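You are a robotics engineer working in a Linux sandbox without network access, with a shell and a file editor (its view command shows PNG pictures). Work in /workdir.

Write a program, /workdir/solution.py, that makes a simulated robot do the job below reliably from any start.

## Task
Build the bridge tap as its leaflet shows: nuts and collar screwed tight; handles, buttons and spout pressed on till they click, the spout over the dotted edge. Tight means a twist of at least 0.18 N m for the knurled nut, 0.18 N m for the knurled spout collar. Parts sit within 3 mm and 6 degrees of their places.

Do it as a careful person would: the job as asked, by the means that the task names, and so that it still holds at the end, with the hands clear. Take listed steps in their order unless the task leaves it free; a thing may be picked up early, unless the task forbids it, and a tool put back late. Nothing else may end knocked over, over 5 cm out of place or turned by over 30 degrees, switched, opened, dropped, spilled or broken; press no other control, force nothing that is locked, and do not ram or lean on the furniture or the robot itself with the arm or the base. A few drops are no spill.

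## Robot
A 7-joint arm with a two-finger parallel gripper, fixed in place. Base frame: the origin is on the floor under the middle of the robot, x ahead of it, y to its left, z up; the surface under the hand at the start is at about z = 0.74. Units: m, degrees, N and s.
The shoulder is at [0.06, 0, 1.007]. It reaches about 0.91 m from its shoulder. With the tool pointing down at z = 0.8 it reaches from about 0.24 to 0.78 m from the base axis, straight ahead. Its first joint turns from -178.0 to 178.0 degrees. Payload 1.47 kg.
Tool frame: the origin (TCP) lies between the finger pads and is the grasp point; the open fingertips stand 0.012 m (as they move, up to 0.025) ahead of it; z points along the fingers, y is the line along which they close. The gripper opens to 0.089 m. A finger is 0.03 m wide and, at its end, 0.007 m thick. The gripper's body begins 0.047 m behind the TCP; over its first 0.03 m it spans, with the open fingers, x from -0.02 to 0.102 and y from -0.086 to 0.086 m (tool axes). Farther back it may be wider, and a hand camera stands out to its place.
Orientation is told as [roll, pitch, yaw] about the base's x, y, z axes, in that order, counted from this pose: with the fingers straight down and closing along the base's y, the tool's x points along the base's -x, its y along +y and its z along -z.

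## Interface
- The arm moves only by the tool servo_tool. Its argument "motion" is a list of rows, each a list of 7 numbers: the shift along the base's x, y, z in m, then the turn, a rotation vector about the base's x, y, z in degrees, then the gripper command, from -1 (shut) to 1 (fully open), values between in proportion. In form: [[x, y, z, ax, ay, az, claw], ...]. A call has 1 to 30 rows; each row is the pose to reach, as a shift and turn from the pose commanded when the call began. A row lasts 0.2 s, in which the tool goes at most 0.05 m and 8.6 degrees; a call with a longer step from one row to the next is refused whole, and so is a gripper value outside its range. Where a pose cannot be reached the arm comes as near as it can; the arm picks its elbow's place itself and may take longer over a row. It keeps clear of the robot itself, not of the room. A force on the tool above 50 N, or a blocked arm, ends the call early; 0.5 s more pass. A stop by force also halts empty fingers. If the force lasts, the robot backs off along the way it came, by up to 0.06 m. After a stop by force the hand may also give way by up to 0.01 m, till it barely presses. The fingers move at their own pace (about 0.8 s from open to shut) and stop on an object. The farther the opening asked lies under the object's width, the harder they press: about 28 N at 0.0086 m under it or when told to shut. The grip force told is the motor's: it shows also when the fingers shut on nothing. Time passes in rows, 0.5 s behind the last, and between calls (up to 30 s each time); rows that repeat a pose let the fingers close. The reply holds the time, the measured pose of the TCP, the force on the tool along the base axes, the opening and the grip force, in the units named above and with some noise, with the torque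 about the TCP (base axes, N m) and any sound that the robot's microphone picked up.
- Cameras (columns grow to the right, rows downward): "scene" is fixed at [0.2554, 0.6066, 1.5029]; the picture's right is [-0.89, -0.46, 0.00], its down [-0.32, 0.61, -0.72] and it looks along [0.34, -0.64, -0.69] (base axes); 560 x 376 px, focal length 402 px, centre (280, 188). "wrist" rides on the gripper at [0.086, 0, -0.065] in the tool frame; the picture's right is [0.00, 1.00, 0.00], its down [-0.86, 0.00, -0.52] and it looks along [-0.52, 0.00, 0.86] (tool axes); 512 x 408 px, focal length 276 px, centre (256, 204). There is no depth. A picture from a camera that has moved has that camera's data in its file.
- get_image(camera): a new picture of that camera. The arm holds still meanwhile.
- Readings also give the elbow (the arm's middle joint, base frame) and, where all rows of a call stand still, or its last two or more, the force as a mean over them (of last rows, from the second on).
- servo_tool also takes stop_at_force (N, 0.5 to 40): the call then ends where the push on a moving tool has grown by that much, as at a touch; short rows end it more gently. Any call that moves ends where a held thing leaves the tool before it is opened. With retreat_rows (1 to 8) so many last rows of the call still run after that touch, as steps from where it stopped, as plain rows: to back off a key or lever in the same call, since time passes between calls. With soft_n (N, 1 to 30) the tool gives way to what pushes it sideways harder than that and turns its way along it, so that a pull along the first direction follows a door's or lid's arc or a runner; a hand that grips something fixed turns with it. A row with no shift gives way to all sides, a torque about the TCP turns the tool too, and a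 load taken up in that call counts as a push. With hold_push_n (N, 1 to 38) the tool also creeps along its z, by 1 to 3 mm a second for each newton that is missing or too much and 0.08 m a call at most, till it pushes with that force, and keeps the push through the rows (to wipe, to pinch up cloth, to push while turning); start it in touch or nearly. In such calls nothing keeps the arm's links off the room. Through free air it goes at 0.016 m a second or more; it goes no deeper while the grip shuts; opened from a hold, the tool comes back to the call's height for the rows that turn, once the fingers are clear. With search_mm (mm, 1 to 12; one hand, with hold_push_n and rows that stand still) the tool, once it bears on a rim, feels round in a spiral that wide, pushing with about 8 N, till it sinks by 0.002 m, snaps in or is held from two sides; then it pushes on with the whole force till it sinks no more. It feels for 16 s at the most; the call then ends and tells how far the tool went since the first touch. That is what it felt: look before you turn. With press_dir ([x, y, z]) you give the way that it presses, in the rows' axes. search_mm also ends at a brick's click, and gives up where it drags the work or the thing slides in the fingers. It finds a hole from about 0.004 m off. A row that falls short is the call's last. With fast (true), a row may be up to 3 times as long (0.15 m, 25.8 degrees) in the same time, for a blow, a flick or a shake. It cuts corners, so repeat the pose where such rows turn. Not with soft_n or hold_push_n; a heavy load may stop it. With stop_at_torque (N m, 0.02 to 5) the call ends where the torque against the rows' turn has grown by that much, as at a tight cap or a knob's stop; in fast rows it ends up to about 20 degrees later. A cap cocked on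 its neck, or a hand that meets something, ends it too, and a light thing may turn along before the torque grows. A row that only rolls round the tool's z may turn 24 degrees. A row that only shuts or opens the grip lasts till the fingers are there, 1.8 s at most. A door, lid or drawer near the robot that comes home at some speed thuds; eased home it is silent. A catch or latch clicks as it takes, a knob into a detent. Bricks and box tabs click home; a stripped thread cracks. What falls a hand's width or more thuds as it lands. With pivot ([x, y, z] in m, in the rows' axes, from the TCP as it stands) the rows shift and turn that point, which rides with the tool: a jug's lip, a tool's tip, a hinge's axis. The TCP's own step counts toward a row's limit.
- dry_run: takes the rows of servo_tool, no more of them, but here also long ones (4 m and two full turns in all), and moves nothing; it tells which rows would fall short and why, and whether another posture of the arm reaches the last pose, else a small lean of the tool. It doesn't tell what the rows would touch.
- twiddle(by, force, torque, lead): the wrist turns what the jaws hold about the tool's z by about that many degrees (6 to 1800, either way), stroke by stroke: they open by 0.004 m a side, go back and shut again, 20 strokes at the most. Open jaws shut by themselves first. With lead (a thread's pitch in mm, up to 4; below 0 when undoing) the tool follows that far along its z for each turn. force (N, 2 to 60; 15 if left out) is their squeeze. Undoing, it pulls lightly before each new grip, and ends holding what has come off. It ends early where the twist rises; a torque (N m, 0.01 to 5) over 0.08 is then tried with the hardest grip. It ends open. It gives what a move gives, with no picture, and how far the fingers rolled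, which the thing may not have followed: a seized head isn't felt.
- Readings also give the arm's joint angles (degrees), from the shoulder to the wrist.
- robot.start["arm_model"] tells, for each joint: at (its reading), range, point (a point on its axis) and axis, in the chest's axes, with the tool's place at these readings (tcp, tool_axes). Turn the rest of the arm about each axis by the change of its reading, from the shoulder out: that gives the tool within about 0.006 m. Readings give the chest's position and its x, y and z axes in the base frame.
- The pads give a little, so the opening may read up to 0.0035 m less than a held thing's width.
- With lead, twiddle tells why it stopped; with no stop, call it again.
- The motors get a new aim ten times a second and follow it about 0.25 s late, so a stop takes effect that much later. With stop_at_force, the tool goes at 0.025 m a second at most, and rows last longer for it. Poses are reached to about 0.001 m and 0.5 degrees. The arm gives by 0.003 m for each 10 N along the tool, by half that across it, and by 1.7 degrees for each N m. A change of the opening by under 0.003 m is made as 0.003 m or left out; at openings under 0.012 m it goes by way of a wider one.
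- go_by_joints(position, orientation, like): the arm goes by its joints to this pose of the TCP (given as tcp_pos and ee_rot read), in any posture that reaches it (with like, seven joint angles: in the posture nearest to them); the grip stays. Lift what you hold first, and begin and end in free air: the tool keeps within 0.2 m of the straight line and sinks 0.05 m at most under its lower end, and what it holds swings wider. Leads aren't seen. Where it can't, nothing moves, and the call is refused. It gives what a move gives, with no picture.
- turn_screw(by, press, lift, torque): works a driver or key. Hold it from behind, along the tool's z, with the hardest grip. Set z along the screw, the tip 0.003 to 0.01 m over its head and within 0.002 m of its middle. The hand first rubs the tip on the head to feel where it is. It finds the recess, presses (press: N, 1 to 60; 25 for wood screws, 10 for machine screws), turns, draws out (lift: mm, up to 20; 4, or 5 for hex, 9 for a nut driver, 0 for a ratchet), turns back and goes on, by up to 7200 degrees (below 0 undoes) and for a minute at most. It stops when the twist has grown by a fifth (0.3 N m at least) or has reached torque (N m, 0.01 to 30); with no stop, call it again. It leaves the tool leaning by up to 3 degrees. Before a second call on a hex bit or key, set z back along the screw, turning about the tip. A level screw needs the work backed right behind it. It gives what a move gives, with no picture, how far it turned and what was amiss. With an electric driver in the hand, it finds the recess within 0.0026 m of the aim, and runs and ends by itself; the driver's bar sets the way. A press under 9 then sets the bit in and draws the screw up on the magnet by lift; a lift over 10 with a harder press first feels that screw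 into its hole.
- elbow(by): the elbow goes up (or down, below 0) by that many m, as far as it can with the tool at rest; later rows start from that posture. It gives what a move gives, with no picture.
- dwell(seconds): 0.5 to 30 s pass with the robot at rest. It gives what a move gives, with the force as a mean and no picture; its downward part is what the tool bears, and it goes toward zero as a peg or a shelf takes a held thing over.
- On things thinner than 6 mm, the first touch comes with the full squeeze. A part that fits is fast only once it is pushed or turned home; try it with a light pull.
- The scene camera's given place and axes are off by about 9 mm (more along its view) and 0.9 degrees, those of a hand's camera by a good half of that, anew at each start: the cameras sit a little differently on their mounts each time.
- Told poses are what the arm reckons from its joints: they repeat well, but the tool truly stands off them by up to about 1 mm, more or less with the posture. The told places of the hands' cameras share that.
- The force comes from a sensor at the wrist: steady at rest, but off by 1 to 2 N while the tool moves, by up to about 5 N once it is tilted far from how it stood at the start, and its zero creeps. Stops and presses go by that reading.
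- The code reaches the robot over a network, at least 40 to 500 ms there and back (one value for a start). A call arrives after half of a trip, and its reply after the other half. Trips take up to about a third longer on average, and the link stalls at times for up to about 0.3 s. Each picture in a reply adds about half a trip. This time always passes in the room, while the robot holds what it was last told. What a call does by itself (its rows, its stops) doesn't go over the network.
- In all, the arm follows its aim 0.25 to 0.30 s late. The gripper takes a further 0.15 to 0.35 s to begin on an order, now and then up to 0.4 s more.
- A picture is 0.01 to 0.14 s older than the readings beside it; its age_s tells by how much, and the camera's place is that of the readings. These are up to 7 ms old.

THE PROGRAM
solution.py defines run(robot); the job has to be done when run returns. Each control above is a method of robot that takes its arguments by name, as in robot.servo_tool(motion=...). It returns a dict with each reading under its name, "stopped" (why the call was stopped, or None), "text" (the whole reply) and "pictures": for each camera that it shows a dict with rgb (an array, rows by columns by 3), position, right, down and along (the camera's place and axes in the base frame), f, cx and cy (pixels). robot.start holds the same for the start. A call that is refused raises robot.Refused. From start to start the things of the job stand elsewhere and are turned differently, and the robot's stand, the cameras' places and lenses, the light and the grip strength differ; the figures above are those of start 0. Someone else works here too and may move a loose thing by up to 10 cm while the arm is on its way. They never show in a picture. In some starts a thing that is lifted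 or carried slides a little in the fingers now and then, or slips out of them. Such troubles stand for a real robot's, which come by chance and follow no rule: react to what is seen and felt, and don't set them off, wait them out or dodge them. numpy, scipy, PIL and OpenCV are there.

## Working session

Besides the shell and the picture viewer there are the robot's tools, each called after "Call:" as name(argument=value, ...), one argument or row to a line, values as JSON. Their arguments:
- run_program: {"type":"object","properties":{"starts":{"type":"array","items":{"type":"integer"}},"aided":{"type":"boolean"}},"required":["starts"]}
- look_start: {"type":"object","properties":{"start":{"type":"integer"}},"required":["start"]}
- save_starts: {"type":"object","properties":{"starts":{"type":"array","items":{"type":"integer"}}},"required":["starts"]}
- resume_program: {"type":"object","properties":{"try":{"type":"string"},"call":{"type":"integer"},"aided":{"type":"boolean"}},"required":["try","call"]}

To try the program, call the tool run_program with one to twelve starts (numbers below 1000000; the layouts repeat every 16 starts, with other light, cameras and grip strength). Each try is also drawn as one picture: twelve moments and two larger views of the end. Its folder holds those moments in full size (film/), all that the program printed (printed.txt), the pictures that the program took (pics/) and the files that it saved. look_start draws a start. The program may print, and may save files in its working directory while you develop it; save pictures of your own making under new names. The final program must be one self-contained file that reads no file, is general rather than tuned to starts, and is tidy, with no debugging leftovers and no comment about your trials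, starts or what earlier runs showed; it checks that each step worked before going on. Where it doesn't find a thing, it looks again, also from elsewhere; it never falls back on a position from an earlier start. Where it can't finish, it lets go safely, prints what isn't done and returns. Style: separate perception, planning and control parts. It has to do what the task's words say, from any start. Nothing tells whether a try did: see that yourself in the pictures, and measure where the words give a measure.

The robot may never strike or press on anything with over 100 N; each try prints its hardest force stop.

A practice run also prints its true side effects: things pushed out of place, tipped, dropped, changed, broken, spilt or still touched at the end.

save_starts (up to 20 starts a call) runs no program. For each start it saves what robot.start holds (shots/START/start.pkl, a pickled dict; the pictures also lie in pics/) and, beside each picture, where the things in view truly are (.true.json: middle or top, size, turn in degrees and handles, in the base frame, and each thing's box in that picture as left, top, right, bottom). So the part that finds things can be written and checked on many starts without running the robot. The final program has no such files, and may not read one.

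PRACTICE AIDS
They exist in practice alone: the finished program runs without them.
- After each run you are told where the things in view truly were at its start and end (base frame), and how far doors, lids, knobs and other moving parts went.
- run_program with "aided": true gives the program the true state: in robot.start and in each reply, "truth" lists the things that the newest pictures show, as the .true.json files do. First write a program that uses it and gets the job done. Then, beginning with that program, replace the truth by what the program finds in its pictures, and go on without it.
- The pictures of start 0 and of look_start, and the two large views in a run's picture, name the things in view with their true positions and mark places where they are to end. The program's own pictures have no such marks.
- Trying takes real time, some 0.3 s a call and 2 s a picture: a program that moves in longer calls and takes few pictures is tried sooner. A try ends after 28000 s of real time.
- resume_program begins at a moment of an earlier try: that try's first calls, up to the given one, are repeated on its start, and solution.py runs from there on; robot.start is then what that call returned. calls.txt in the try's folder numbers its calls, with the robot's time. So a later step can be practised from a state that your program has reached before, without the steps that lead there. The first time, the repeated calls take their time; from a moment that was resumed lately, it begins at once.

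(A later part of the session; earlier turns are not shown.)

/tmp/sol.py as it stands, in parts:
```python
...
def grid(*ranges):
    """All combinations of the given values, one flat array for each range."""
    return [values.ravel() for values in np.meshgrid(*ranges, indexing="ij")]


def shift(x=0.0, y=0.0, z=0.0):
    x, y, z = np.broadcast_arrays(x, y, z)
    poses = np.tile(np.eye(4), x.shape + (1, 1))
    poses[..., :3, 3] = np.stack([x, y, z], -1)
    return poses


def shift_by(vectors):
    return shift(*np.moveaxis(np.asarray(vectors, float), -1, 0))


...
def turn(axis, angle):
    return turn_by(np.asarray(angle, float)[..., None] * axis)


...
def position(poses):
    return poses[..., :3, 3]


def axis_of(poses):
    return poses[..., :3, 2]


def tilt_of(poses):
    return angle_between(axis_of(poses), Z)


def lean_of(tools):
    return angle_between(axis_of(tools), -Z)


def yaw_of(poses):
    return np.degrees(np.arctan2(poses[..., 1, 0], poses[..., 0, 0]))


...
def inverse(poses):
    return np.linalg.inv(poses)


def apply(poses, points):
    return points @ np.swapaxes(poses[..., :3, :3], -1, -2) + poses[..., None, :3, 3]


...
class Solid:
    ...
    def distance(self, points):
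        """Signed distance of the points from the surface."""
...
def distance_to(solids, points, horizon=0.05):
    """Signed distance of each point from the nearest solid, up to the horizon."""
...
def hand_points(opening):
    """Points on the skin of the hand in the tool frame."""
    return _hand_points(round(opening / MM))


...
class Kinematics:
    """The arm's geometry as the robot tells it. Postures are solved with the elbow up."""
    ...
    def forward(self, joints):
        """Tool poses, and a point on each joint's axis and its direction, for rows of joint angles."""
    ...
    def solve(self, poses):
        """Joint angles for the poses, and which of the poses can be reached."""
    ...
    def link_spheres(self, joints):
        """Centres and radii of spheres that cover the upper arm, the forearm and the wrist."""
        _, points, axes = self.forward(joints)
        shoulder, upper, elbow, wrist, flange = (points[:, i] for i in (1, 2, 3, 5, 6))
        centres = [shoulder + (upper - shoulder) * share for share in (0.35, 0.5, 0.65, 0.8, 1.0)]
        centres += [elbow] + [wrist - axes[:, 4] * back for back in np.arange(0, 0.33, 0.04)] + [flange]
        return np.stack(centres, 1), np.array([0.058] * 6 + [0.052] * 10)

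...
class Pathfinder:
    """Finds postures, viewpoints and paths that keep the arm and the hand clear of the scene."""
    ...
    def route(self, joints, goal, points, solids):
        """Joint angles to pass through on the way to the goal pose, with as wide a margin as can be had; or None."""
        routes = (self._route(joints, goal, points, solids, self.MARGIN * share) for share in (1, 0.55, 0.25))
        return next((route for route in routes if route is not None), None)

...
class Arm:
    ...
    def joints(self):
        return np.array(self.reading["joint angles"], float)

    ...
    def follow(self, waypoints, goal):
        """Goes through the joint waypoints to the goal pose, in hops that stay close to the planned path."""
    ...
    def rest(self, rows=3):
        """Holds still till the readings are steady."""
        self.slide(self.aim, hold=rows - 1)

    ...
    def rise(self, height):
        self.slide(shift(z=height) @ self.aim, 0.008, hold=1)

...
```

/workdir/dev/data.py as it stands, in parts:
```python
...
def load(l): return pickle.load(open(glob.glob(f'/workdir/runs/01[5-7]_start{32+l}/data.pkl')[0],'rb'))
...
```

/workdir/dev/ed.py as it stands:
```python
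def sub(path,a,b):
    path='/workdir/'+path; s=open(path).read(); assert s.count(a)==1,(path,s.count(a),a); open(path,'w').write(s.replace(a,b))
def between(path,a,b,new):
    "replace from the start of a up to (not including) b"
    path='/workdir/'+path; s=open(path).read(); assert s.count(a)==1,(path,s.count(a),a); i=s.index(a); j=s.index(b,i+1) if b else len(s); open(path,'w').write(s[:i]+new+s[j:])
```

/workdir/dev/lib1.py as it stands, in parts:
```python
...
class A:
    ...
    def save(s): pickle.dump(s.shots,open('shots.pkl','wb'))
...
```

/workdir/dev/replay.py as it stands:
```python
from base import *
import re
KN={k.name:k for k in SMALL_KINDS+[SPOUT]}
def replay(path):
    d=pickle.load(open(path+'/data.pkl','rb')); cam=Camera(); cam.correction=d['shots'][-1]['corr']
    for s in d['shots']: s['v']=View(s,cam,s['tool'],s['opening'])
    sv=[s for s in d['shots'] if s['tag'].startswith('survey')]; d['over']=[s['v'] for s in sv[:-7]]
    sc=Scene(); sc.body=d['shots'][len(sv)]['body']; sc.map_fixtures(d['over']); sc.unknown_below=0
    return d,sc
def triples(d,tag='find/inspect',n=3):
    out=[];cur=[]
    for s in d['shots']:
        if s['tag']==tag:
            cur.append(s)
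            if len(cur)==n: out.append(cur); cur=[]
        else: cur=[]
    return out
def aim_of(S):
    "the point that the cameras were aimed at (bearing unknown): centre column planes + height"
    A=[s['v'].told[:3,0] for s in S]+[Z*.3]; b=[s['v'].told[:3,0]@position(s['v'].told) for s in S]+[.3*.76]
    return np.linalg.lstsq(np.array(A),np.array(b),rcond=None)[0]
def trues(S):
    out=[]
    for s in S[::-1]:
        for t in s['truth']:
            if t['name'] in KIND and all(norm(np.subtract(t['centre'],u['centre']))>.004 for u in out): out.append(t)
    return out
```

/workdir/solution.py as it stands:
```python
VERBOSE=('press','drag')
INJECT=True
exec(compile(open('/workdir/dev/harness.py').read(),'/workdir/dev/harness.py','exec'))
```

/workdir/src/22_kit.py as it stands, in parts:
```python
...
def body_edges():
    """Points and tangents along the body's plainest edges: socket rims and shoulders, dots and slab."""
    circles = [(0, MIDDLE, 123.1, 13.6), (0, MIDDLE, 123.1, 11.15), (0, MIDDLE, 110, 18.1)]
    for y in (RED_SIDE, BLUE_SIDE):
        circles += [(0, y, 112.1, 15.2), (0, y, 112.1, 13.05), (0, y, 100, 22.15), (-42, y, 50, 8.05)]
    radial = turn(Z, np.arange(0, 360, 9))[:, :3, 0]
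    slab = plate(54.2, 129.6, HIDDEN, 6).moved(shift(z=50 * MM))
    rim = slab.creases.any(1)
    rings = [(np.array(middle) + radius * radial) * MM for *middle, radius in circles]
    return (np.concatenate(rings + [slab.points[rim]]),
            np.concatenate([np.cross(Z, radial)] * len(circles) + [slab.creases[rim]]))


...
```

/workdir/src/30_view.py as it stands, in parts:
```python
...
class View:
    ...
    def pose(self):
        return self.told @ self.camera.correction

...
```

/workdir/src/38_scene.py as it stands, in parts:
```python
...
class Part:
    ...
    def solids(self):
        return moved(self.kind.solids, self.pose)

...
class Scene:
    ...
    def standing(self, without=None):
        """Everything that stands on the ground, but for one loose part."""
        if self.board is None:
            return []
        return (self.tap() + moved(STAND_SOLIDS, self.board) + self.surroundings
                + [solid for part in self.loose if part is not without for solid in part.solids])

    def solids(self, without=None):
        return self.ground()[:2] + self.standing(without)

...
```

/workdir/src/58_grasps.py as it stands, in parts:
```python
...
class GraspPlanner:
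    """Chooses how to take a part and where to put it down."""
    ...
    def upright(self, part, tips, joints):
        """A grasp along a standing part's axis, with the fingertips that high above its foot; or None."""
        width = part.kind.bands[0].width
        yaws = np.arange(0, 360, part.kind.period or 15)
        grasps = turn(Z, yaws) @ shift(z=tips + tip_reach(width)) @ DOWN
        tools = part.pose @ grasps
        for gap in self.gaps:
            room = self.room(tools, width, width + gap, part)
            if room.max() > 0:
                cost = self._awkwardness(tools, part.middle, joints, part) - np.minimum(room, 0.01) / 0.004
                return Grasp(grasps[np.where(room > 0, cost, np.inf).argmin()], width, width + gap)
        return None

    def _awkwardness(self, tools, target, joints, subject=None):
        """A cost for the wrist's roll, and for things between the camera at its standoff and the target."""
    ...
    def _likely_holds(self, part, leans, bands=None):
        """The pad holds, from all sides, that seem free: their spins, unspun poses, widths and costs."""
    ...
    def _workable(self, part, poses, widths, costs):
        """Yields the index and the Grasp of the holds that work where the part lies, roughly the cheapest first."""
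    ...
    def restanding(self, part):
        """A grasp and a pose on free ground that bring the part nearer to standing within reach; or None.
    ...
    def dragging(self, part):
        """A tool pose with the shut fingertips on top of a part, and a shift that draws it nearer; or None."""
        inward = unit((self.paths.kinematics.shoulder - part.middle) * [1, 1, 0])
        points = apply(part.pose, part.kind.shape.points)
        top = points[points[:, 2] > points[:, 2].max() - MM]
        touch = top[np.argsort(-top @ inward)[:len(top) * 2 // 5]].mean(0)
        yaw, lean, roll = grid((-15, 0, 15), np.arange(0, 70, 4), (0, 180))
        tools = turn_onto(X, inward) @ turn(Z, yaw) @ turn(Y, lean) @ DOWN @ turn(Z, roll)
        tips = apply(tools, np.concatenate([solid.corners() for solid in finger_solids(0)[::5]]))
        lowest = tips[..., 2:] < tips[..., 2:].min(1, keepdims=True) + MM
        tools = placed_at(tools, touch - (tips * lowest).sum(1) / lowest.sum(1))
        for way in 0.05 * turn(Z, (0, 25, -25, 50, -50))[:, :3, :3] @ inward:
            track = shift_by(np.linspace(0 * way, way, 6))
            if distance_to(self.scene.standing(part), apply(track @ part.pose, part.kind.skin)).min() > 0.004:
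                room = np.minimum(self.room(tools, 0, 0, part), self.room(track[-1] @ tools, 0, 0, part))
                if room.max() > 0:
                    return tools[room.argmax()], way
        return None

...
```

View /workdir/runs/025_start106/film.png

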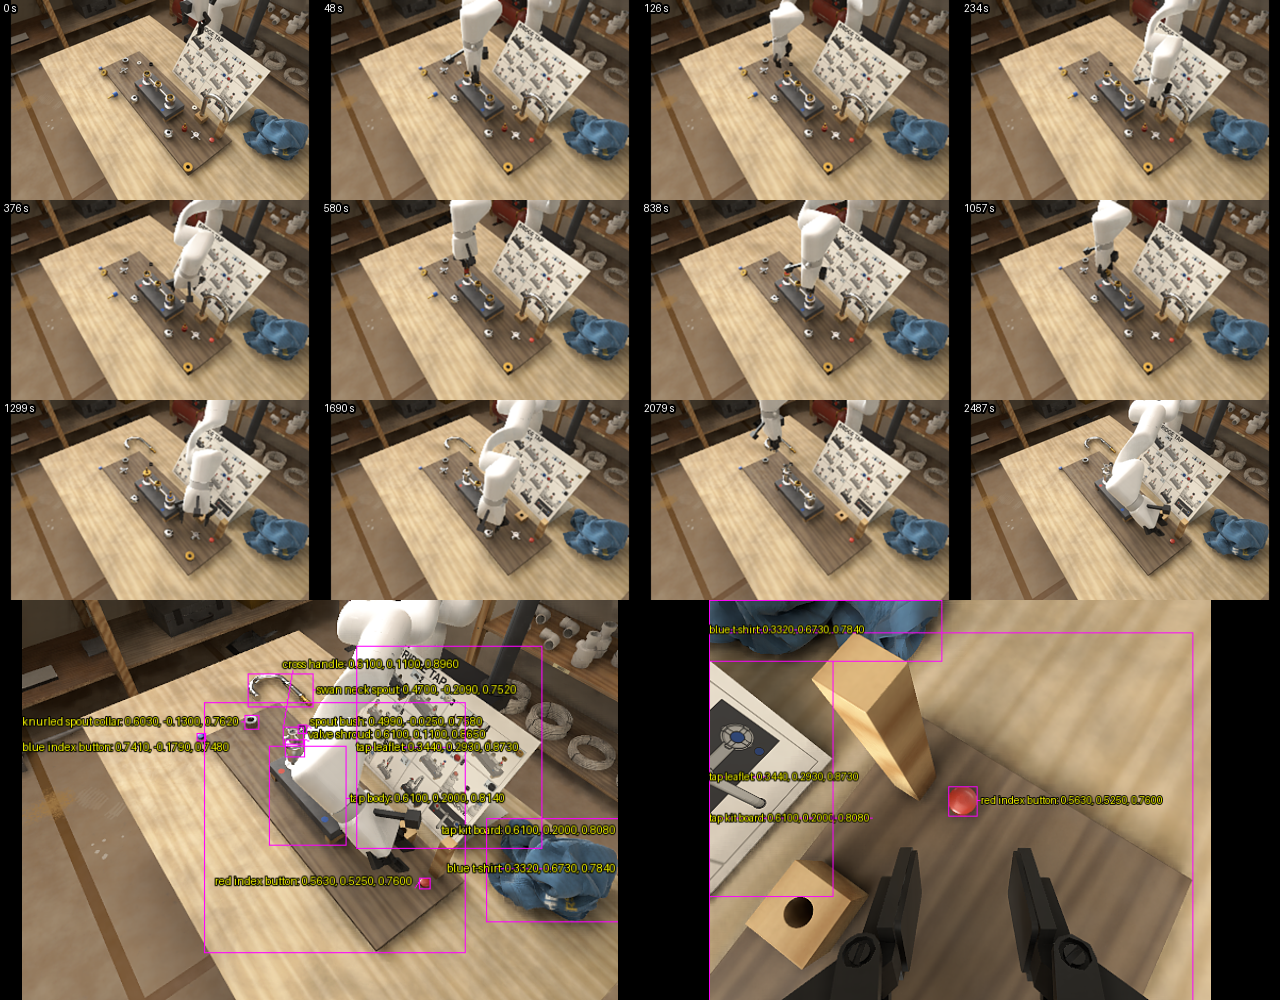

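```bash
cd /workdir; cat > dev/t_x.py <<'E'
from replay import *
d,sc=replay('/workdir/runs/025_start106'); kin=Kinematics(d['start']); pf=Pathfinder(kin,sc)
sc.loose=[]; sc.mounted=[Part(s.kind,s.place) for s in LEAFLET[:10]]
print('shoulder',kin.shoulder,'board',position(sc.board),yaw_of(sc.board))
for i,s in enumerate(sc.standing()):
    if i>=len(sc.tap()): print(i,position(s.pose),s.half,tilt_of(s.pose).round(),yaw_of(s.pose).round())
S=[s for s in d['shots'] if 'confirm' in s['tag']][-1]; print(S['call'],S['joints'],position(S['tool']),lean_of(S['tool']),axis_of(S['tool']))
for back in (0,.01,.02,.03,.04,.05):
    T=S['tool']@shift(z=back); j,ok=kin.solve(T[None]); c,r=kin.link_spheres(j)
    D=np.array([s.distance(c[0])-r for s in sc.standing()]); i,k=np.unravel_index(D.argmin(),D.shape)
    print(back,ok,j[0].round(),'solid',i,'sphere',k,(D.min()*1e3).round(1),c[0,k], 'tap',(D[:len(sc.tap())].min()*1e3).round(1))
print(c[0])
p=Part(RED_BUTTON,shift(.5605,.5195,.7517)); sc.loose=[p]
print(inverse(sc.board)@p.pose)
E
cd dev; OMP_NUM_THREADS=1 python3 t_x.py; grep -n "^131[01]" ../runs/025_start106/calls.txt
```

```text
shoulder [ 0.06  -0.     1.007] board [0.61  0.201 0.752] -179.91700258796934
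28 [0.522 0.411 0.769] [0.02  0.02  0.018] 0.0 -180.0
29 [0.521 0.521 0.814] [0.015 0.015 0.062] 0.0 -180.0
30 [0.362 0.291 0.869] [0.151 0.216 0.007] 60.0 178.0
31 [0.306 0.294 0.798] [0.064 0.216 0.06 ] 0.0 177.0
32 [0.29  0.295 0.846] [0.03  0.216 0.107] 0.0 177.0
33 [0.334 0.631 0.791] [0.117 0.102 0.051] 0.0 -180.0
1304 [  28.8   66.7    2.2   47.    44.9   75.1 -108.7] [0.587 0.485 0.817] 45.2 [-0.384  0.596 -0.705]
0 [ True] [  30.   67.    0.   47.   47.   76. -109.] solid 30 sphere 5 18.5 [0.312 0.143 1.074] tap 34.6
0.01 [ True] [  30.   67.    0.   47.   47.   75. -109.] solid 30 sphere 5 15.6 [0.311 0.147 1.072] tap 37.5
0.02 [ True] [  31.   68.    0.   47.   48.   74. -109.] solid 30 sphere 5 12.5 [0.31  0.15  1.069] tap 36.8
0.03 [ True] [  32.   69.    0.   47.   48.   73. -109.] solid 30 sphere 5 9.0 [0.308 0.153 1.065] tap 32.4
0.04 [ True] [  32.   69.    0.   47.   48.   72. -109.] solid 30 sphere 5 5.1 [0.307 0.156 1.062] tap 27.5
0.05 [ True] [  33.   70.    0.   47.   48.   72. -109.] solid 30 sphere 5 0.9 [0.306 0.159 1.058] tap 23.5
[[0.141 0.052 1.042]
 [0.175 0.075 1.057]
 [0.21  0.097 1.072]
 [0.245 0.119 1.087]
 [0.291 0.149 1.107]
 [0.306 0.159 1.058]
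 [0.592 0.344 0.974]
 [0.562 0.325 0.992]
 [0.532 0.305 1.01 ]
 [0.502 0.286 1.028]
 [0.472 0.267 1.045]
 [0.442 0.247 1.063]
 [0.412 0.228 1.081]
 [0.382 0.208 1.099]
 [0.352 0.189 1.117]
 [0.625 0.426 0.888]]
[[-1.    -0.001 -0.     0.049]
 [ 0.001 -1.    -0.    -0.318]
 [-0.    -0.     1.     0.   ]
 [ 0.     0.     0.     1.   ]]
1310:1310 2478.5 s servo_tool
1311:1311 2480.9 s servo_tool
```

```bash
cd /workdir; cat > dev/t_x.py <<'E'
from replay import *
from PIL import Image
d,sc=replay('/workdir/runs/025_start106'); kin=Kinematics(d['start']); pf=Pathfinder(kin,sc)
P=d['start']['pictures']['scene']; print(P['rgb'].shape,P['position'],P['f'])
im=np.array(Image.open('/workdir/runs/025_start106/film/11_2487s.png').convert('RGB')); print(im.shape)
S=[s for s in d['shots'] if 'confirm' in s['tag']][-1]
j,ok=kin.solve((S['tool']@shift(z=0.0))[None]); c,r=kin.link_spheres(S['joints'][None])
k=im.shape[1]/P['rgb'].shape[1]; U=3; im=cv2.resize(im,None,fx=U,fy=U,interpolation=cv2.INTER_CUBIC); k*=U
R=np.array([P['right'],P['down'],P['along']])
for p,rr in zip(c[0],r):
    q=R@(p-P['position']); u=(np.array([P['cx'],P['cy']])+P['f']*q[:2]/q[2])*k
    cv2.circle(im,tuple(u.round().astype(int).tolist()),int(P['f']*rr/q[2]*k),(255,0,0),1)
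Image.fromarray(im[:int(im.shape[0]*.85),im.shape[1]//3:]).save('/workdir/v/x.png')
E
cd dev; OMP_NUM_THREADS=1 python3 t_x.py
```

```text
(376, 560, 3) [0.963 0.709 1.571] 392.5
(400, 640, 3)
```

View /workdir/v/x.png

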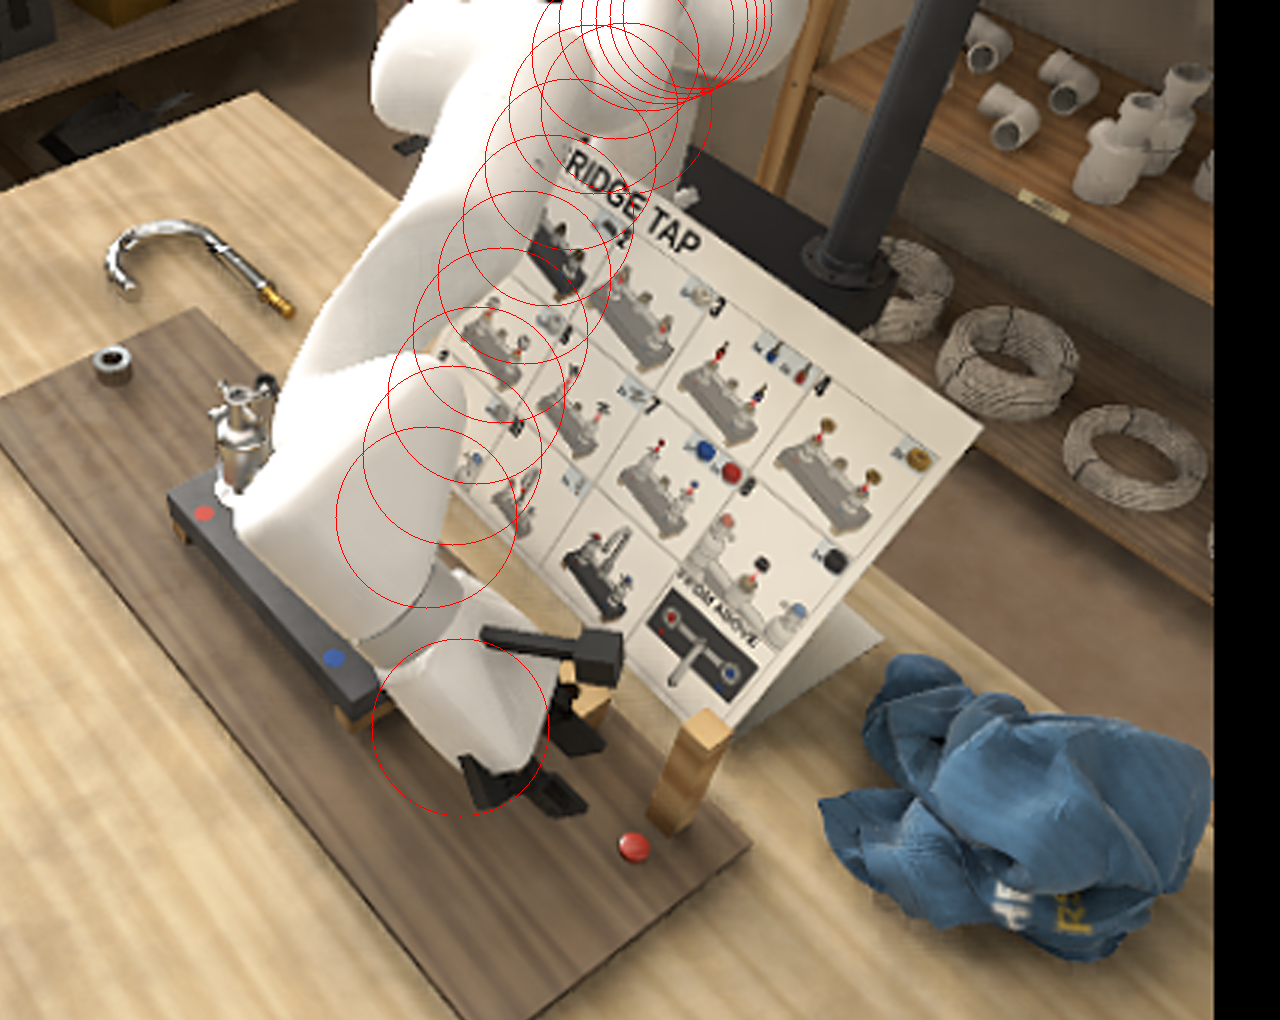

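```bash
cd /workdir; cp solution.py dev/stub_inject.py; cat > dev/exp_arm.py <<'E'
import glob,pickle
G=globals()
for f in sorted(glob.glob('/workdir/src/*.py')): exec(compile(open(f).read(),f,'exec'),G)
def run(robot):
    kin=Kinematics(robot.start); arm=Arm(robot,kin); out=[]
    arm.rise(.05)
    for j in ([-10,35,0,85,0,50,0],[-10,35,0,85,50,50,0],[-10,35,0,85,-50,50,0],[-10,35,0,85,90,60,0],[-10,35,0,85,-90,60,0],[-35,50,0,110,0,60,0],[-35,50,0,110,-70,40,0],[-35,50,0,110,70,40,0],[15,45,0,95,0,10,0],[-20,60,0,100,0,-20,0],[-20,60,0,100,90,-30,0],[-20,60,0,100,-90,-30,0]):
        j=np.array(j,float); T=kin.forward(j[None])[0][0]
        if T[2,3]<1.04: print('low',j,T[2,3]); continue
        try: arm.follow([arm.joints,j],T); arm.rest()
        except Setback as e: print(e)
        out.append(dict(j=arm.joints,pic=robot.get_image(camera='scene')['pictures']['scene'],tool=arm.pose)); print(arm.joints.round(),position(T).round(2))
    pickle.dump(dict(start=robot.start,out=out),open('arm.pkl','wb'))
E
cat > dev/t_x.py <<'E'
from replay import *
d=pickle.load(open('/workdir/runs/025_start106/data.pkl','rb')); kin=Kinematics(d['start']); P=d['start']['pictures']['scene']
R=np.array([P['right'],P['down'],P['along']])
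for j in ([20,65,0,75,0,-20,0],[20,65,0,75,50,-30,0],[20,65,0,75,-50,-30,0],[20,65,0,75,90,-50,0],[20,65,0,75,-90,-50,0],[0,50,0,55,0,-40,0],[40,50,0,55,0,-40,0]):
    T,p,a=kin.forward(np.array([j],float)); q=(p[0]-P['position'])@R.T
    print(j,position(T[0]).round(2),p[0][[3,5,6]].round(2).tolist(),(np.array([P['cx'],P['cy']])+P['f']*q[:,:2]/q[:,2:])[[3,5,6]].round().tolist())
print(kin.rest,kin.points,kin.axes)
E
cd dev; OMP_NUM_THREADS=1 python3 t_x.py
```

```text
[20, 65, 0, 75, 0, -20, 0] [0.83 0.28 0.81] [[0.33, 0.1, 1.08], [0.59, 0.19, 0.87], [0.71, 0.24, 0.89]] [[352.0, 22.0], [283.0, 157.0], [251.0, 185.0]]
[20, 65, 0, 75, 50, -30, 0] [0.84 0.13 0.81] [[0.33, 0.1, 1.08], [0.59, 0.19, 0.87], [0.7, 0.14, 0.88]] [[352.0, 22.0], [283.0, 157.0], [231.0, 160.0]]
[20, 65, 0, 75, -50, -30, 0] [0.74 0.4  0.81] [[0.33, 0.1, 1.08], [0.59, 0.19, 0.87], [0.64, 0.31, 0.88]] [[352.0, 22.0], [283.0, 157.0], [293.0, 194.0]]
[20, 65, 0, 75, 90, -50, 0] [ 0.74 -0.01  0.79] [[0.33, 0.1, 1.08], [0.59, 0.19, 0.87], [0.64, 0.08, 0.87]] [[352.0, 22.0], [283.0, 157.0], [242.0, 137.0]]
[20, 65, 0, 75, -90, -50, 0] [0.57 0.44 0.79] [[0.33, 0.1, 1.08], [0.59, 0.19, 0.87], [0.55, 0.31, 0.87]] [[352.0, 22.0], [283.0, 157.0], [326.0, 181.0]]
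[0, 50, 0, 55, 0, -40, 0] [ 0.86 -0.    1.31] [[0.32, -0.0, 1.16], [0.67, -0.0, 1.14], [0.72, -0.0, 1.25]] [[332.0, -27.0], [198.0, 25.0], [159.0, -24.0]]
[40, 50, 0, 55, 0, -40, 0] [0.67 0.51 1.31] [[0.26, 0.17, 1.16], [0.53, 0.39, 1.14], [0.57, 0.43, 1.25]] [[402.0, -6.0], [385.0, 102.0], [398.0, 65.0]]
[  72.22  -25.73  -37.16  120.74  -15.41   80.61 -139.55] [[ 0.06  -0.     1.007]
 [ 0.06  -0.     1.007]
 [ 0.021 -0.121  1.271]
 [ 0.063 -0.095  1.289]
 [ 0.343  0.116  1.307]
 [ 0.343  0.116  1.307]
 [ 0.4    0.166  1.21 ]] [[ 0.     0.     1.   ]
 [-0.952  0.305  0.   ]
 [-0.133 -0.413  0.901]
 [-0.593  0.762  0.262]
 [ 0.751  0.64  -0.163]
 [-0.649  0.761  0.   ]
 [ 0.     0.    -1.   ]]
```

```bash
cd /workdir; cat > dev/t_x.py <<'E'
from replay import *
d=pickle.load(open('/workdir/runs/025_start106/data.pkl','rb')); kin=Kinematics(d['start']); P=d['start']['pictures']['scene']
R=np.array([P['right'],P['down'],P['along']])
for j in ([30,52,0,75,0,-25,0],[30,52,0,75,90,-60,0],[30,52,0,75,-90,-60,0],[30,52,0,75,90,60,0],[30,52,0,75,-90,60,0],[45,52,0,75,0,-40,0],[10,52,0,75,0,-40,0],[45,52,0,75,45,-40,0]):
    T,p,a=kin.forward(np.array([j],float)); q=(p[0]-P['position'])@R.T
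    print(j,position(T[0]).round(2),p[0][[3,5,6]].round(2).tolist(),(np.array([P['cx'],P['cy']])+P['f']*q[:,:2]/q[:,2:])[[3,5,6]].round().tolist())
E
cd dev; OMP_NUM_THREADS=1 python3 t_x.py
```

```text
[30, 52, 0, 75, 0, -25, 0] [0.79 0.42 1.03] [[0.29, 0.13, 1.15], [0.57, 0.29, 1.0], [0.66, 0.35, 1.06]] [[380.0, -4.0], [322.0, 137.0], [302.0, 155.0]]
[30, 52, 0, 75, 90, -60, 0] [0.73 0.1  0.97] [[0.29, 0.13, 1.15], [0.57, 0.29, 1.0], [0.61, 0.18, 1.01]] [[380.0, -4.0], [322.0, 137.0], [271.0, 112.0]]
[30, 52, 0, 75, -90, -60, 0] [0.48 0.53 0.97] [[0.29, 0.13, 1.15], [0.57, 0.29, 1.0], [0.49, 0.39, 1.01]] [[380.0, -4.0], [322.0, 137.0], [383.0, 147.0]]
[30, 52, 0, 75, 90, 60, 0] [0.61 0.52 0.89] [[0.29, 0.13, 1.15], [0.57, 0.29, 1.0], [0.62, 0.38, 0.93]] [[380.0, -4.0], [322.0, 137.0], [324.0, 197.0]]
[30, 52, 0, 75, -90, 60, 0] [0.78 0.21 0.89] [[0.29, 0.13, 1.15], [0.57, 0.29, 1.0], [0.67, 0.3, 0.93]] [[380.0, -4.0], [322.0, 137.0], [283.0, 182.0]]
[45, 52, 0, 75, 0, -40, 0] [0.64 0.58 1.09] [[0.25, 0.19, 1.15], [0.47, 0.41, 1.0], [0.54, 0.48, 1.08]] [[412.0, 0.0], [397.0, 153.0], [410.0, 161.0]]
[10, 52, 0, 75, 0, -40, 0] [0.87 0.14 1.09] [[0.32, 0.05, 1.15], [0.63, 0.1, 1.0], [0.73, 0.12, 1.08]] [[344.0, -16.0], [244.0, 99.0], [205.0, 89.0]]
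[45, 52, 0, 75, 45, -40, 0] [0.73 0.45 1.04] [[0.25, 0.19, 1.15], [0.47, 0.41, 1.0], [0.58, 0.4, 1.05]] [[412.0, 0.0], [397.0, 153.0], [356.0, 156.0]]
```

```bash
cd /workdir; python3 - <<'E'
import re
s=open('dev/exp_arm.py').read()
s=re.sub(r'for j in \(.*\):\n','for j in ([30,46,0,75,0,-25,0],[30,46,0,75,45,-40,0],[30,46,0,75,90,-60,0],[30,46,0,75,-45,-40,0],[30,46,0,75,-90,-60,0],[5,46,0,75,-90,-60,0],[5,46,0,75,0,-30,0],[5,46,0,75,90,-40,0],[60,46,0,75,90,-40,0],[60,46,0,75,0,-30,0],[60,46,0,75,-90,-40,0],[80,70,0,110,0,-30,0],[-20,70,0,110,0,-30,0]):\n',s,1)
s=s.replace("1.04","1.02"); open('dev/exp_arm.py','w').write(s)
open('solution.py','w').write("exec(open('/workdir/dev/exp_arm.py').read())\n")
E
```

```text
<stdin>:3: DeprecationWarning: 'count' is passed as positional argument
```

Call:
run_program(
  starts=[106],
)

```text
start 106: the program ran to its end; ended at 43 s after 36 calls; force stops 0; side effects: none; picture: runs/026_start106/film.png
truly, at the start (base frame, m): valve seat middle [0.548, -0.073, 0.757], turned 24.0 degrees; red tap cartridge middle [0.619, 0.408, 0.779], turned -13.0 degrees; valve shroud middle [0.708, 0.138, 0.765], turned -88.0 degrees; valve seat middle [0.505, 0.348, 0.757], turned 129.0 degrees; blue tap cartridge middle [0.782, 0.042, 0.752], turned 92.0 degrees; valve shroud middle [0.691, 0.387, 0.765], turned 107.0 degrees; spout bush middle [0.499, -0.025, 0.758], turned -137.0 degrees; knurled nut middle [0.742, -0.126, 0.755], turned -79.0 degrees; cross handle middle [0.654, -0.061, 0.766], turned -84.0 degrees; red index button middle [0.561, 0.519, 0.76], turned -119.0 degrees; knurled nut middle [0.719, 0.547, 0.758], turned -151.0 degrees; cross handle middle [0.605, 0.465, 0.766], turned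 90.0 degrees; blue index button middle [0.741, -0.179, 0.748], turned -23.0 degrees; knurled spout collar middle [0.603, -0.13, 0.762], turned 120.0 degrees; swan neck spout middle [0.522, 0.465, 0.863], turned 180.0 degrees; tap leaflet middle [0.344, 0.293, 0.873], turned 87.0 degrees
truly, at the end (base frame, m): valve seat middle [0.548, -0.073, 0.757], turned 24.0 degrees; red tap cartridge middle [0.619, 0.408, 0.779], turned -13.0 degrees; valve shroud middle [0.708, 0.138, 0.765], turned -88.0 degrees; valve seat middle [0.505, 0.348, 0.757], turned 129.0 degrees; blue tap cartridge middle [0.782, 0.042, 0.752], turned 92.0 degrees; valve shroud middle [0.691, 0.387, 0.765], turned 107.0 degrees; spout bush middle [0.499, -0.025, 0.758], turned -137.0 degrees; knurled nut middle [0.742, -0.126, 0.755], turned -79.0 degrees; cross handle middle [0.654, -0.061, 0.766], turned -84.0 degrees; red index button middle [0.561, 0.519, 0.76], turned -119.0 degrees; knurled nut middle [0.719, 0.547, 0.758], turned -151.0 degrees; cross handle middle [0.605, 0.465, 0.766], turned 90.0 degrees; blue index button middle [0.741, -0.179, 0.748], turned -23.0 degrees; knurled spout collar middle [0.603, -0.13, 0.762], turned 120.0 degrees; swan neck spout middle [0.522, 0.465, 0.863], turned 180.0 degrees; blue t-shirt middle [0.332, 0.673, 0.784], its own corners (two of the hem, then the upper outer ends) [[0.238, 0.665, 0.743], [0.342, 0.692, 0.742], [0.251, 0.544, 0.752], [0.263, 0.732, 0.741]], the middle of its top edge [0.442, 0.641, 0.744], 12% lying open
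[ 12.  53.  44.  70.  29. -28. -59.] [0.78 0.42 1.11]
[ 30.  46.  -1.  75.  46. -40.   0.] [0.81 0.26 1.12]
[ 29.  46.   1.  75.  90. -60.  -0.] [0.73 0.1  1.03]
[ 31.  46.  -1.  75. -45. -40.   1.] [0.66 0.52 1.12]
[ 30.  46.   0.  75. -90. -60.  -0.] [0.48 0.53 1.03]
[  5.  46.  -0.  75. -90. -60.   0.] [0.67 0.31 1.03]
[  6.  46.  -1.  75.  -0. -30.   1.] [0.89 0.07 1.13]
low [  5.  46.   0.  75.  90. -40.   0.] 0.9908417425492037
low [ 60.  46.   0.  75.  90. -40.   0.] 0.9908417425492037
[ 60.  46.   0.  75.   0. -30.  -1.] [0.47 0.72 1.13]
low [ 60.  46.   0.  75. -90. -40.   0.] 0.9907466310346686
low [ 80.  70.   0. 110.   0. -30.   0.] 0.5398302280015113
low [-20.  70.   0. 110.   0. -30.   0.] 0.5398302280015113
```

```bash
cd /workdir; cat > dev/t_arm.py <<'E'
from replay import *
from PIL import Image
d=pickle.load(open('/workdir/runs/026_start106/arm.pkl','rb')); kin=Kinematics(d['start']); T=[]
for o in d['out']:
    P=o['pic']; R=np.array([P['right'],P['down'],P['along']]); U=2
    im=cv2.resize(np.array(P['rgb'],'u1'),None,fx=U,fy=U,interpolation=cv2.INTER_CUBIC)
    def pr(p):
        q=R@(p-P['position']); return (np.array([P['cx'],P['cy']])+P['f']*q[:2]/q[2])*U,P['f']/q[2]*U
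    c,r=kin.link_spheres(o['j'][None]); _,pts,ax=kin.forward(o['j'][None])
    for p,rr in zip(c[0],r):
        u,k=pr(p); cv2.circle(im,tuple(u.round().astype(int).tolist()),int(rr*k),(255,0,0),1)
    for i in (3,5):
        a,b=pr(pts[0,i])[0],pr(pts[0,i]+.1*ax[0,i])[0]; cv2.line(im,tuple(a.astype(int).tolist()),tuple(b.astype(int).tolist()),(0,0,255),2)
    u=pr(pts[0,5])[0].astype(int); im=np.pad(im,((300,300),(300,300),(0,0))); T.append(im[u[1]+300-240:u[1]+300+180,u[0]+300-190:u[0]+300+190])
Image.fromarray(np.vstack([np.hstack(T[:4]),np.hstack(T[4:8])])).save('/workdir/v/x.png')
E
cd dev; OMP_NUM_THREADS=1 python3 t_arm.py
```

```text
(no output)
```

View /workdir/v/x.png

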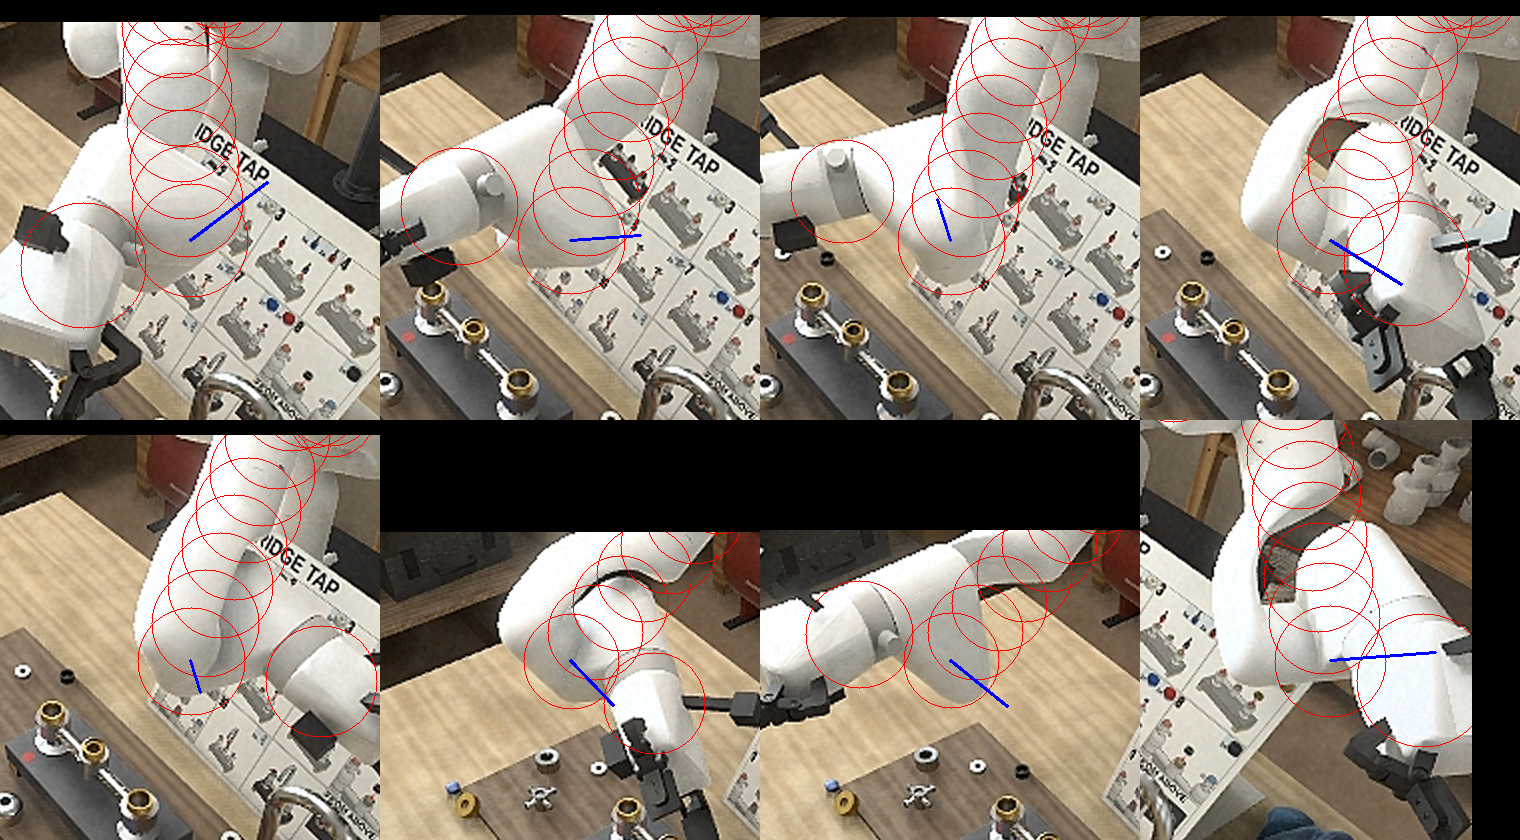

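```bash
cd /workdir/dev; python3 - <<'E'
from ed import *
between('src/50_kinematics.py','    def link_spheres','    def may_reach','''    def link_spheres(self, joints):
        """Centres and radii of spheres that cover the upper arm, the elbow, the forearm with its crook, and the wrist."""
        _, points, axes = self.forward(joints)
        shoulder, upper, elbow, wrist, flange = (points[:, i] for i in (1, 2, 3, 5, 6))
        spheres = [(shoulder + (upper - shoulder) * share, 0.058) for share in (0.35, 0.5, 0.65, 0.8, 1.0)]
        spheres += [(elbow + axes[:, 3] * aside, 0.05) for aside in (-0.06, -0.025, 0.01)]
        spheres += [(wrist - axes[:, 4] * back, 0.05) for back in np.arange(0, 0.33, 0.04)]
        spheres += [(wrist - axes[:, 4] * back - axes[:, 5] * aside, 0.046)
                    for back, aside in ((0, 0.062), (0.045, 0.062), (0.09, 0.058), (0.135, 0.04))]
        spheres += [(flange - axes[:, 6] * back, 0.05) for back in (0, 0.05, 0.1)]
        centres, radii = zip(*spheres)
        return np.stack(centres, 1), np.array(radii)

''')
E
OMP_NUM_THREADS=1 python3 t_arm.py; cat > t_x.py <<'E'
from replay import *
d,sc=replay('/workdir/runs/025_start106'); kin=Kinematics(d['start']); pf=Pathfinder(kin,sc)
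sc.loose=[]; sc.mounted=[Part(s.kind,s.place) for s in LEAFLET[:10]]
S=[s for s in d['shots'] if 'confirm' in s['tag']][-1]
for back in (0,.01,.02,.03,.04,.05):
    T=S['tool']@shift(z=back); j,ok=kin.solve(T[None]); c,r=kin.link_spheres(j)
    D=np.array([s.distance(c[0])-r for s in sc.standing()]); n=len(sc.tap())
    print(back,'other',(D[n:].min()*1e3).round(1),D[n:].min(0).argmin(), 'tap',(D[:n].min()*1e3).round(1),D[:n].min(0).argmin())
E
OMP_NUM_THREADS=1 python3 t_x.py
```

```text
0 other 24.7 7 tap 12.8 17
0.01 other 21.9 7 tap 4.9 17
0.02 other 18.7 7 tap -2.4 17
0.03 other 15.2 7 tap -9.3 17
0.04 other 11.3 7 tap -16.3 17
0.05 other 7.1 7 tap -23.1 17
```

View /workdir/v/x.png

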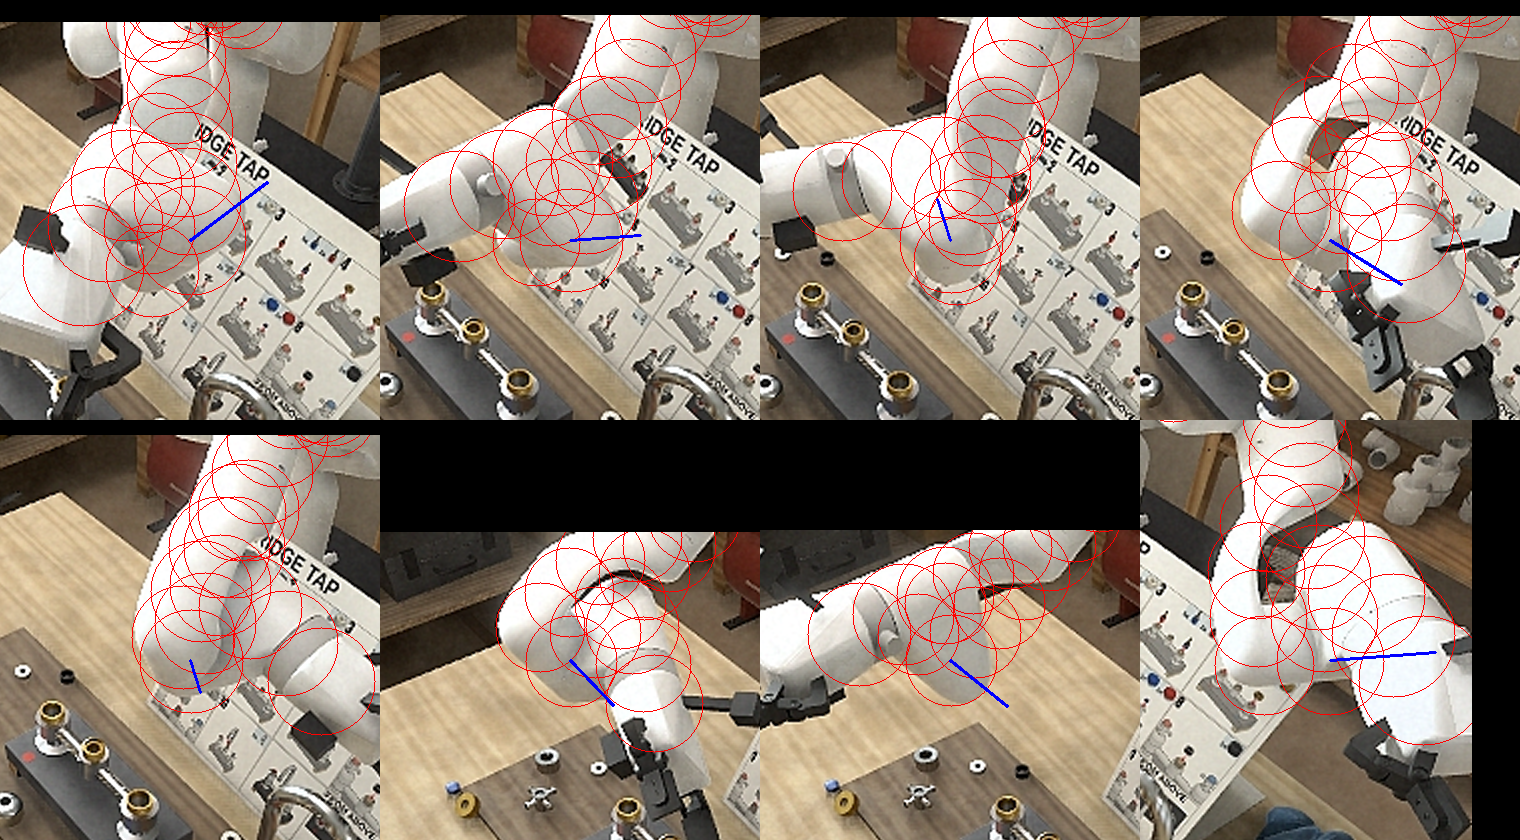

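```bash
cd /workdir/dev; cat > t_x.py <<'E'
from replay import *
d,sc=replay('/workdir/runs/025_start106'); kin=Kinematics(d['start']); pf=Pathfinder(kin,sc)
p=Part(RED_BUTTON,shift(.5605,.5195,.7517)); sc.loose=[p]; sc.mounted=[Part(s.kind,s.place) for s in LEAFLET[:10]]
J=np.array([30,30,0,80,0,50,0.])
for gp in (GraspPlanner(pf),GraspPlanner(pf,(.005,),.0005,0),GraspPlanner(pf,(.005,),.0005,-.004),GraspPlanner(pf,(.005,),-.001,-.004)):
    t=time.time(); r=gp.restanding(p)
    if r:
        T=p.pose@r[0].pose; print('restand',lean_of(T),axis_of(T),T[:3,1],kin.solve(T[None])[0], pf.route(J,T@shift(z=-.05),hand_points(r[0].opening),sc.solids()) is not None)
    r=gp.dragging(p)
    if r: T=r[0]; print('drag',lean_of(T),axis_of(T),r[1],pf.route(J,shift(z=.012)@T@shift(z=-.05),hand_points(0),sc.solids()) is not None)
    print('--',time.time()-t)
gp=GraspPlanner(pf,(.005,),.0005,0)
spins,poses,widths,costs=gp._likely_holds(p,np.arange(-180,180,7.5)); P=turn(Z,spins)@poses; print(len(P))
ok=[i for i,g in islice(gp._workable(p,P,widths,costs),400)]; print(len(ok))
for i in ok[:400:20]: T=p.pose@P[i]; print(lean_of(T).round(),axis_of(T),T[:3,1],T[:3,0])
E
OMP_NUM_THREADS=1 python3 t_x.py
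```

```text
-- 1.396442174911499
-- 1.6161446571350098
-- 1.6485857963562012
restand 14.999999999999996 [-0.129  0.224 -0.966] [-0.866 -0.5    0.   ] [[41.008 63.423  0.    51.264 16.514 63.363 93.817]] True
-- 1.7426936626434326
414
0
```

```bash
cd /workdir/dev; python3 - <<'E'
from ed import *
sub('src/58_grasps.py',"yaw, lean, roll = grid((-15, 0, 15), np.arange(0, 70, 4), (0, 180))","yaw, lean, roll = grid(np.arange(-90, 91, 15), np.arange(0, 70, 4), (0, 180))")
between('src/58_grasps.py',"        for way in 0.05 * turn","        return None\n\n    def free_place",'''        room = self.room(tools, 0, 0, part)
        tools, yaw, room = tools[room > 0], yaw[room > 0], room[room > 0]
        for way in 0.05 * turn(Z, (0, 25, -25, 50, -50, 75, -75))[:, :3, :3] @ inward if len(tools) else ():
            track = shift_by(np.linspace(0 * way, way, 4))
            if distance_to(self.scene.standing(part), apply(track @ part.pose, part.kind.skin)).min() > 0.004:
                least = np.min([room] + [self.room(stage @ tools, 0, 0, part) for stage in track[1:]], 0)
                if least.max() > 0:
                    return tools[np.where(least > 0, least - np.abs(yaw) * 1e-4, -np.inf).argmax()], way
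''')
E
cat > t_x.py <<'E'
from replay import *
d,sc=replay('/workdir/runs/025_start106'); kin=Kinematics(d['start']); pf=Pathfinder(kin,sc)
J=np.array([30,30,0,80,0,50,0.])
for p,n in ((Part(RED_BUTTON,shift(.5605,.5195,.7517)),10),(Part(NUT,shift(.719,.547,.7517)),5)):
  sc.loose=[p]; sc.mounted=[Part(s.kind,s.place) for s in LEAFLET[:n]]
  for gp in (GraspPlanner(pf),GraspPlanner(pf,(.005,),.0005,0.002),GraspPlanner(pf,(.005,),-.001,.002),GraspPlanner(pf,(.005,),-.001,0)):
    t=time.time(); r=gp.restanding(p)
    if r:
        T=p.pose@r[0].pose; print('restand',lean_of(T),axis_of(T),T[:3,1],kin.solve(T[None])[0], pf.route(J,T@shift(z=-.05),hand_points(r[0].opening),sc.solids()) is not None)
        H=apply(T,np.r_[hand_points(r[0].opening),hand_points(r[0].width)]); D=distance_to(sc.standing(p),H); print(D.min(),apply(inverse(T),H[D.argmin()][None]))
        c,rr=kin.link_spheres(kin.solve(T[None])[0]); print((distance_to(sc.standing(p),c,.2)-rr).min())
    r=gp.dragging(p)
    if r: T=r[0]; print('drag',lean_of(T),axis_of(T),r[1],gp.room(T[None],0,0,p),pf.route(J,shift(z=.012)@T@shift(z=-.05),hand_points(0),sc.solids()) is not None)
    print('--',time.time()-t)
E
OMP_NUM_THREADS=1 python3 t_x.py
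```

```text
drag 35.99999997953079 [-0.303  0.503 -0.809] [ 0.005 -0.05   0.   ] [0.001] True
-- 1.5561656951904297
drag 35.99999997953079 [-0.303  0.503 -0.809] [ 0.005 -0.05   0.   ] [0.003] True
-- 1.6701123714447021
restand 14.999999999999996 [-0.129  0.224 -0.966] [-0.866 -0.5    0.   ] [[41.008 63.423  0.    51.264 16.514 63.363 93.817]] True
-0.0008015536947692109 [[-0.018  0.031 -0.013]]
0.0257739124979431
drag 44.00000005476405 [-0.013  0.695 -0.719] [-0.016 -0.047  0.   ] [0.] True
-- 1.6317031383514404
restand 14.999999999999996 [-0.129  0.224 -0.966] [-0.866 -0.5    0.   ] [[41.008 63.423  0.    51.264 16.514 63.363 93.817]] True
-0.0008015536947692109 [[-0.018  0.031 -0.013]]
0.0257739124979431
drag 44.00000005476405 [-0.013  0.695 -0.719] [-0.016 -0.047  0.   ] [0.] True
-- 1.6789038181304932
drag 48.000000158709405 [ 0.572  0.475 -0.669] [-0.038 -0.032  0.   ] [0.005] True
-- 0.4826037883758545
drag 48.000000158709405 [ 0.572  0.475 -0.669] [-0.038 -0.032  0.   ] [0.009] True
-- 0.5190575122833252
drag 48.000000158709405 [ 0.572  0.475 -0.669] [-0.038 -0.032  0.   ] [0.009] True
-- 0.5514853000640869
drag 48.000000158709405 [ 0.572  0.475 -0.669] [-0.038 -0.032  0.   ] [0.011] True
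-- 0.5729374885559082
```

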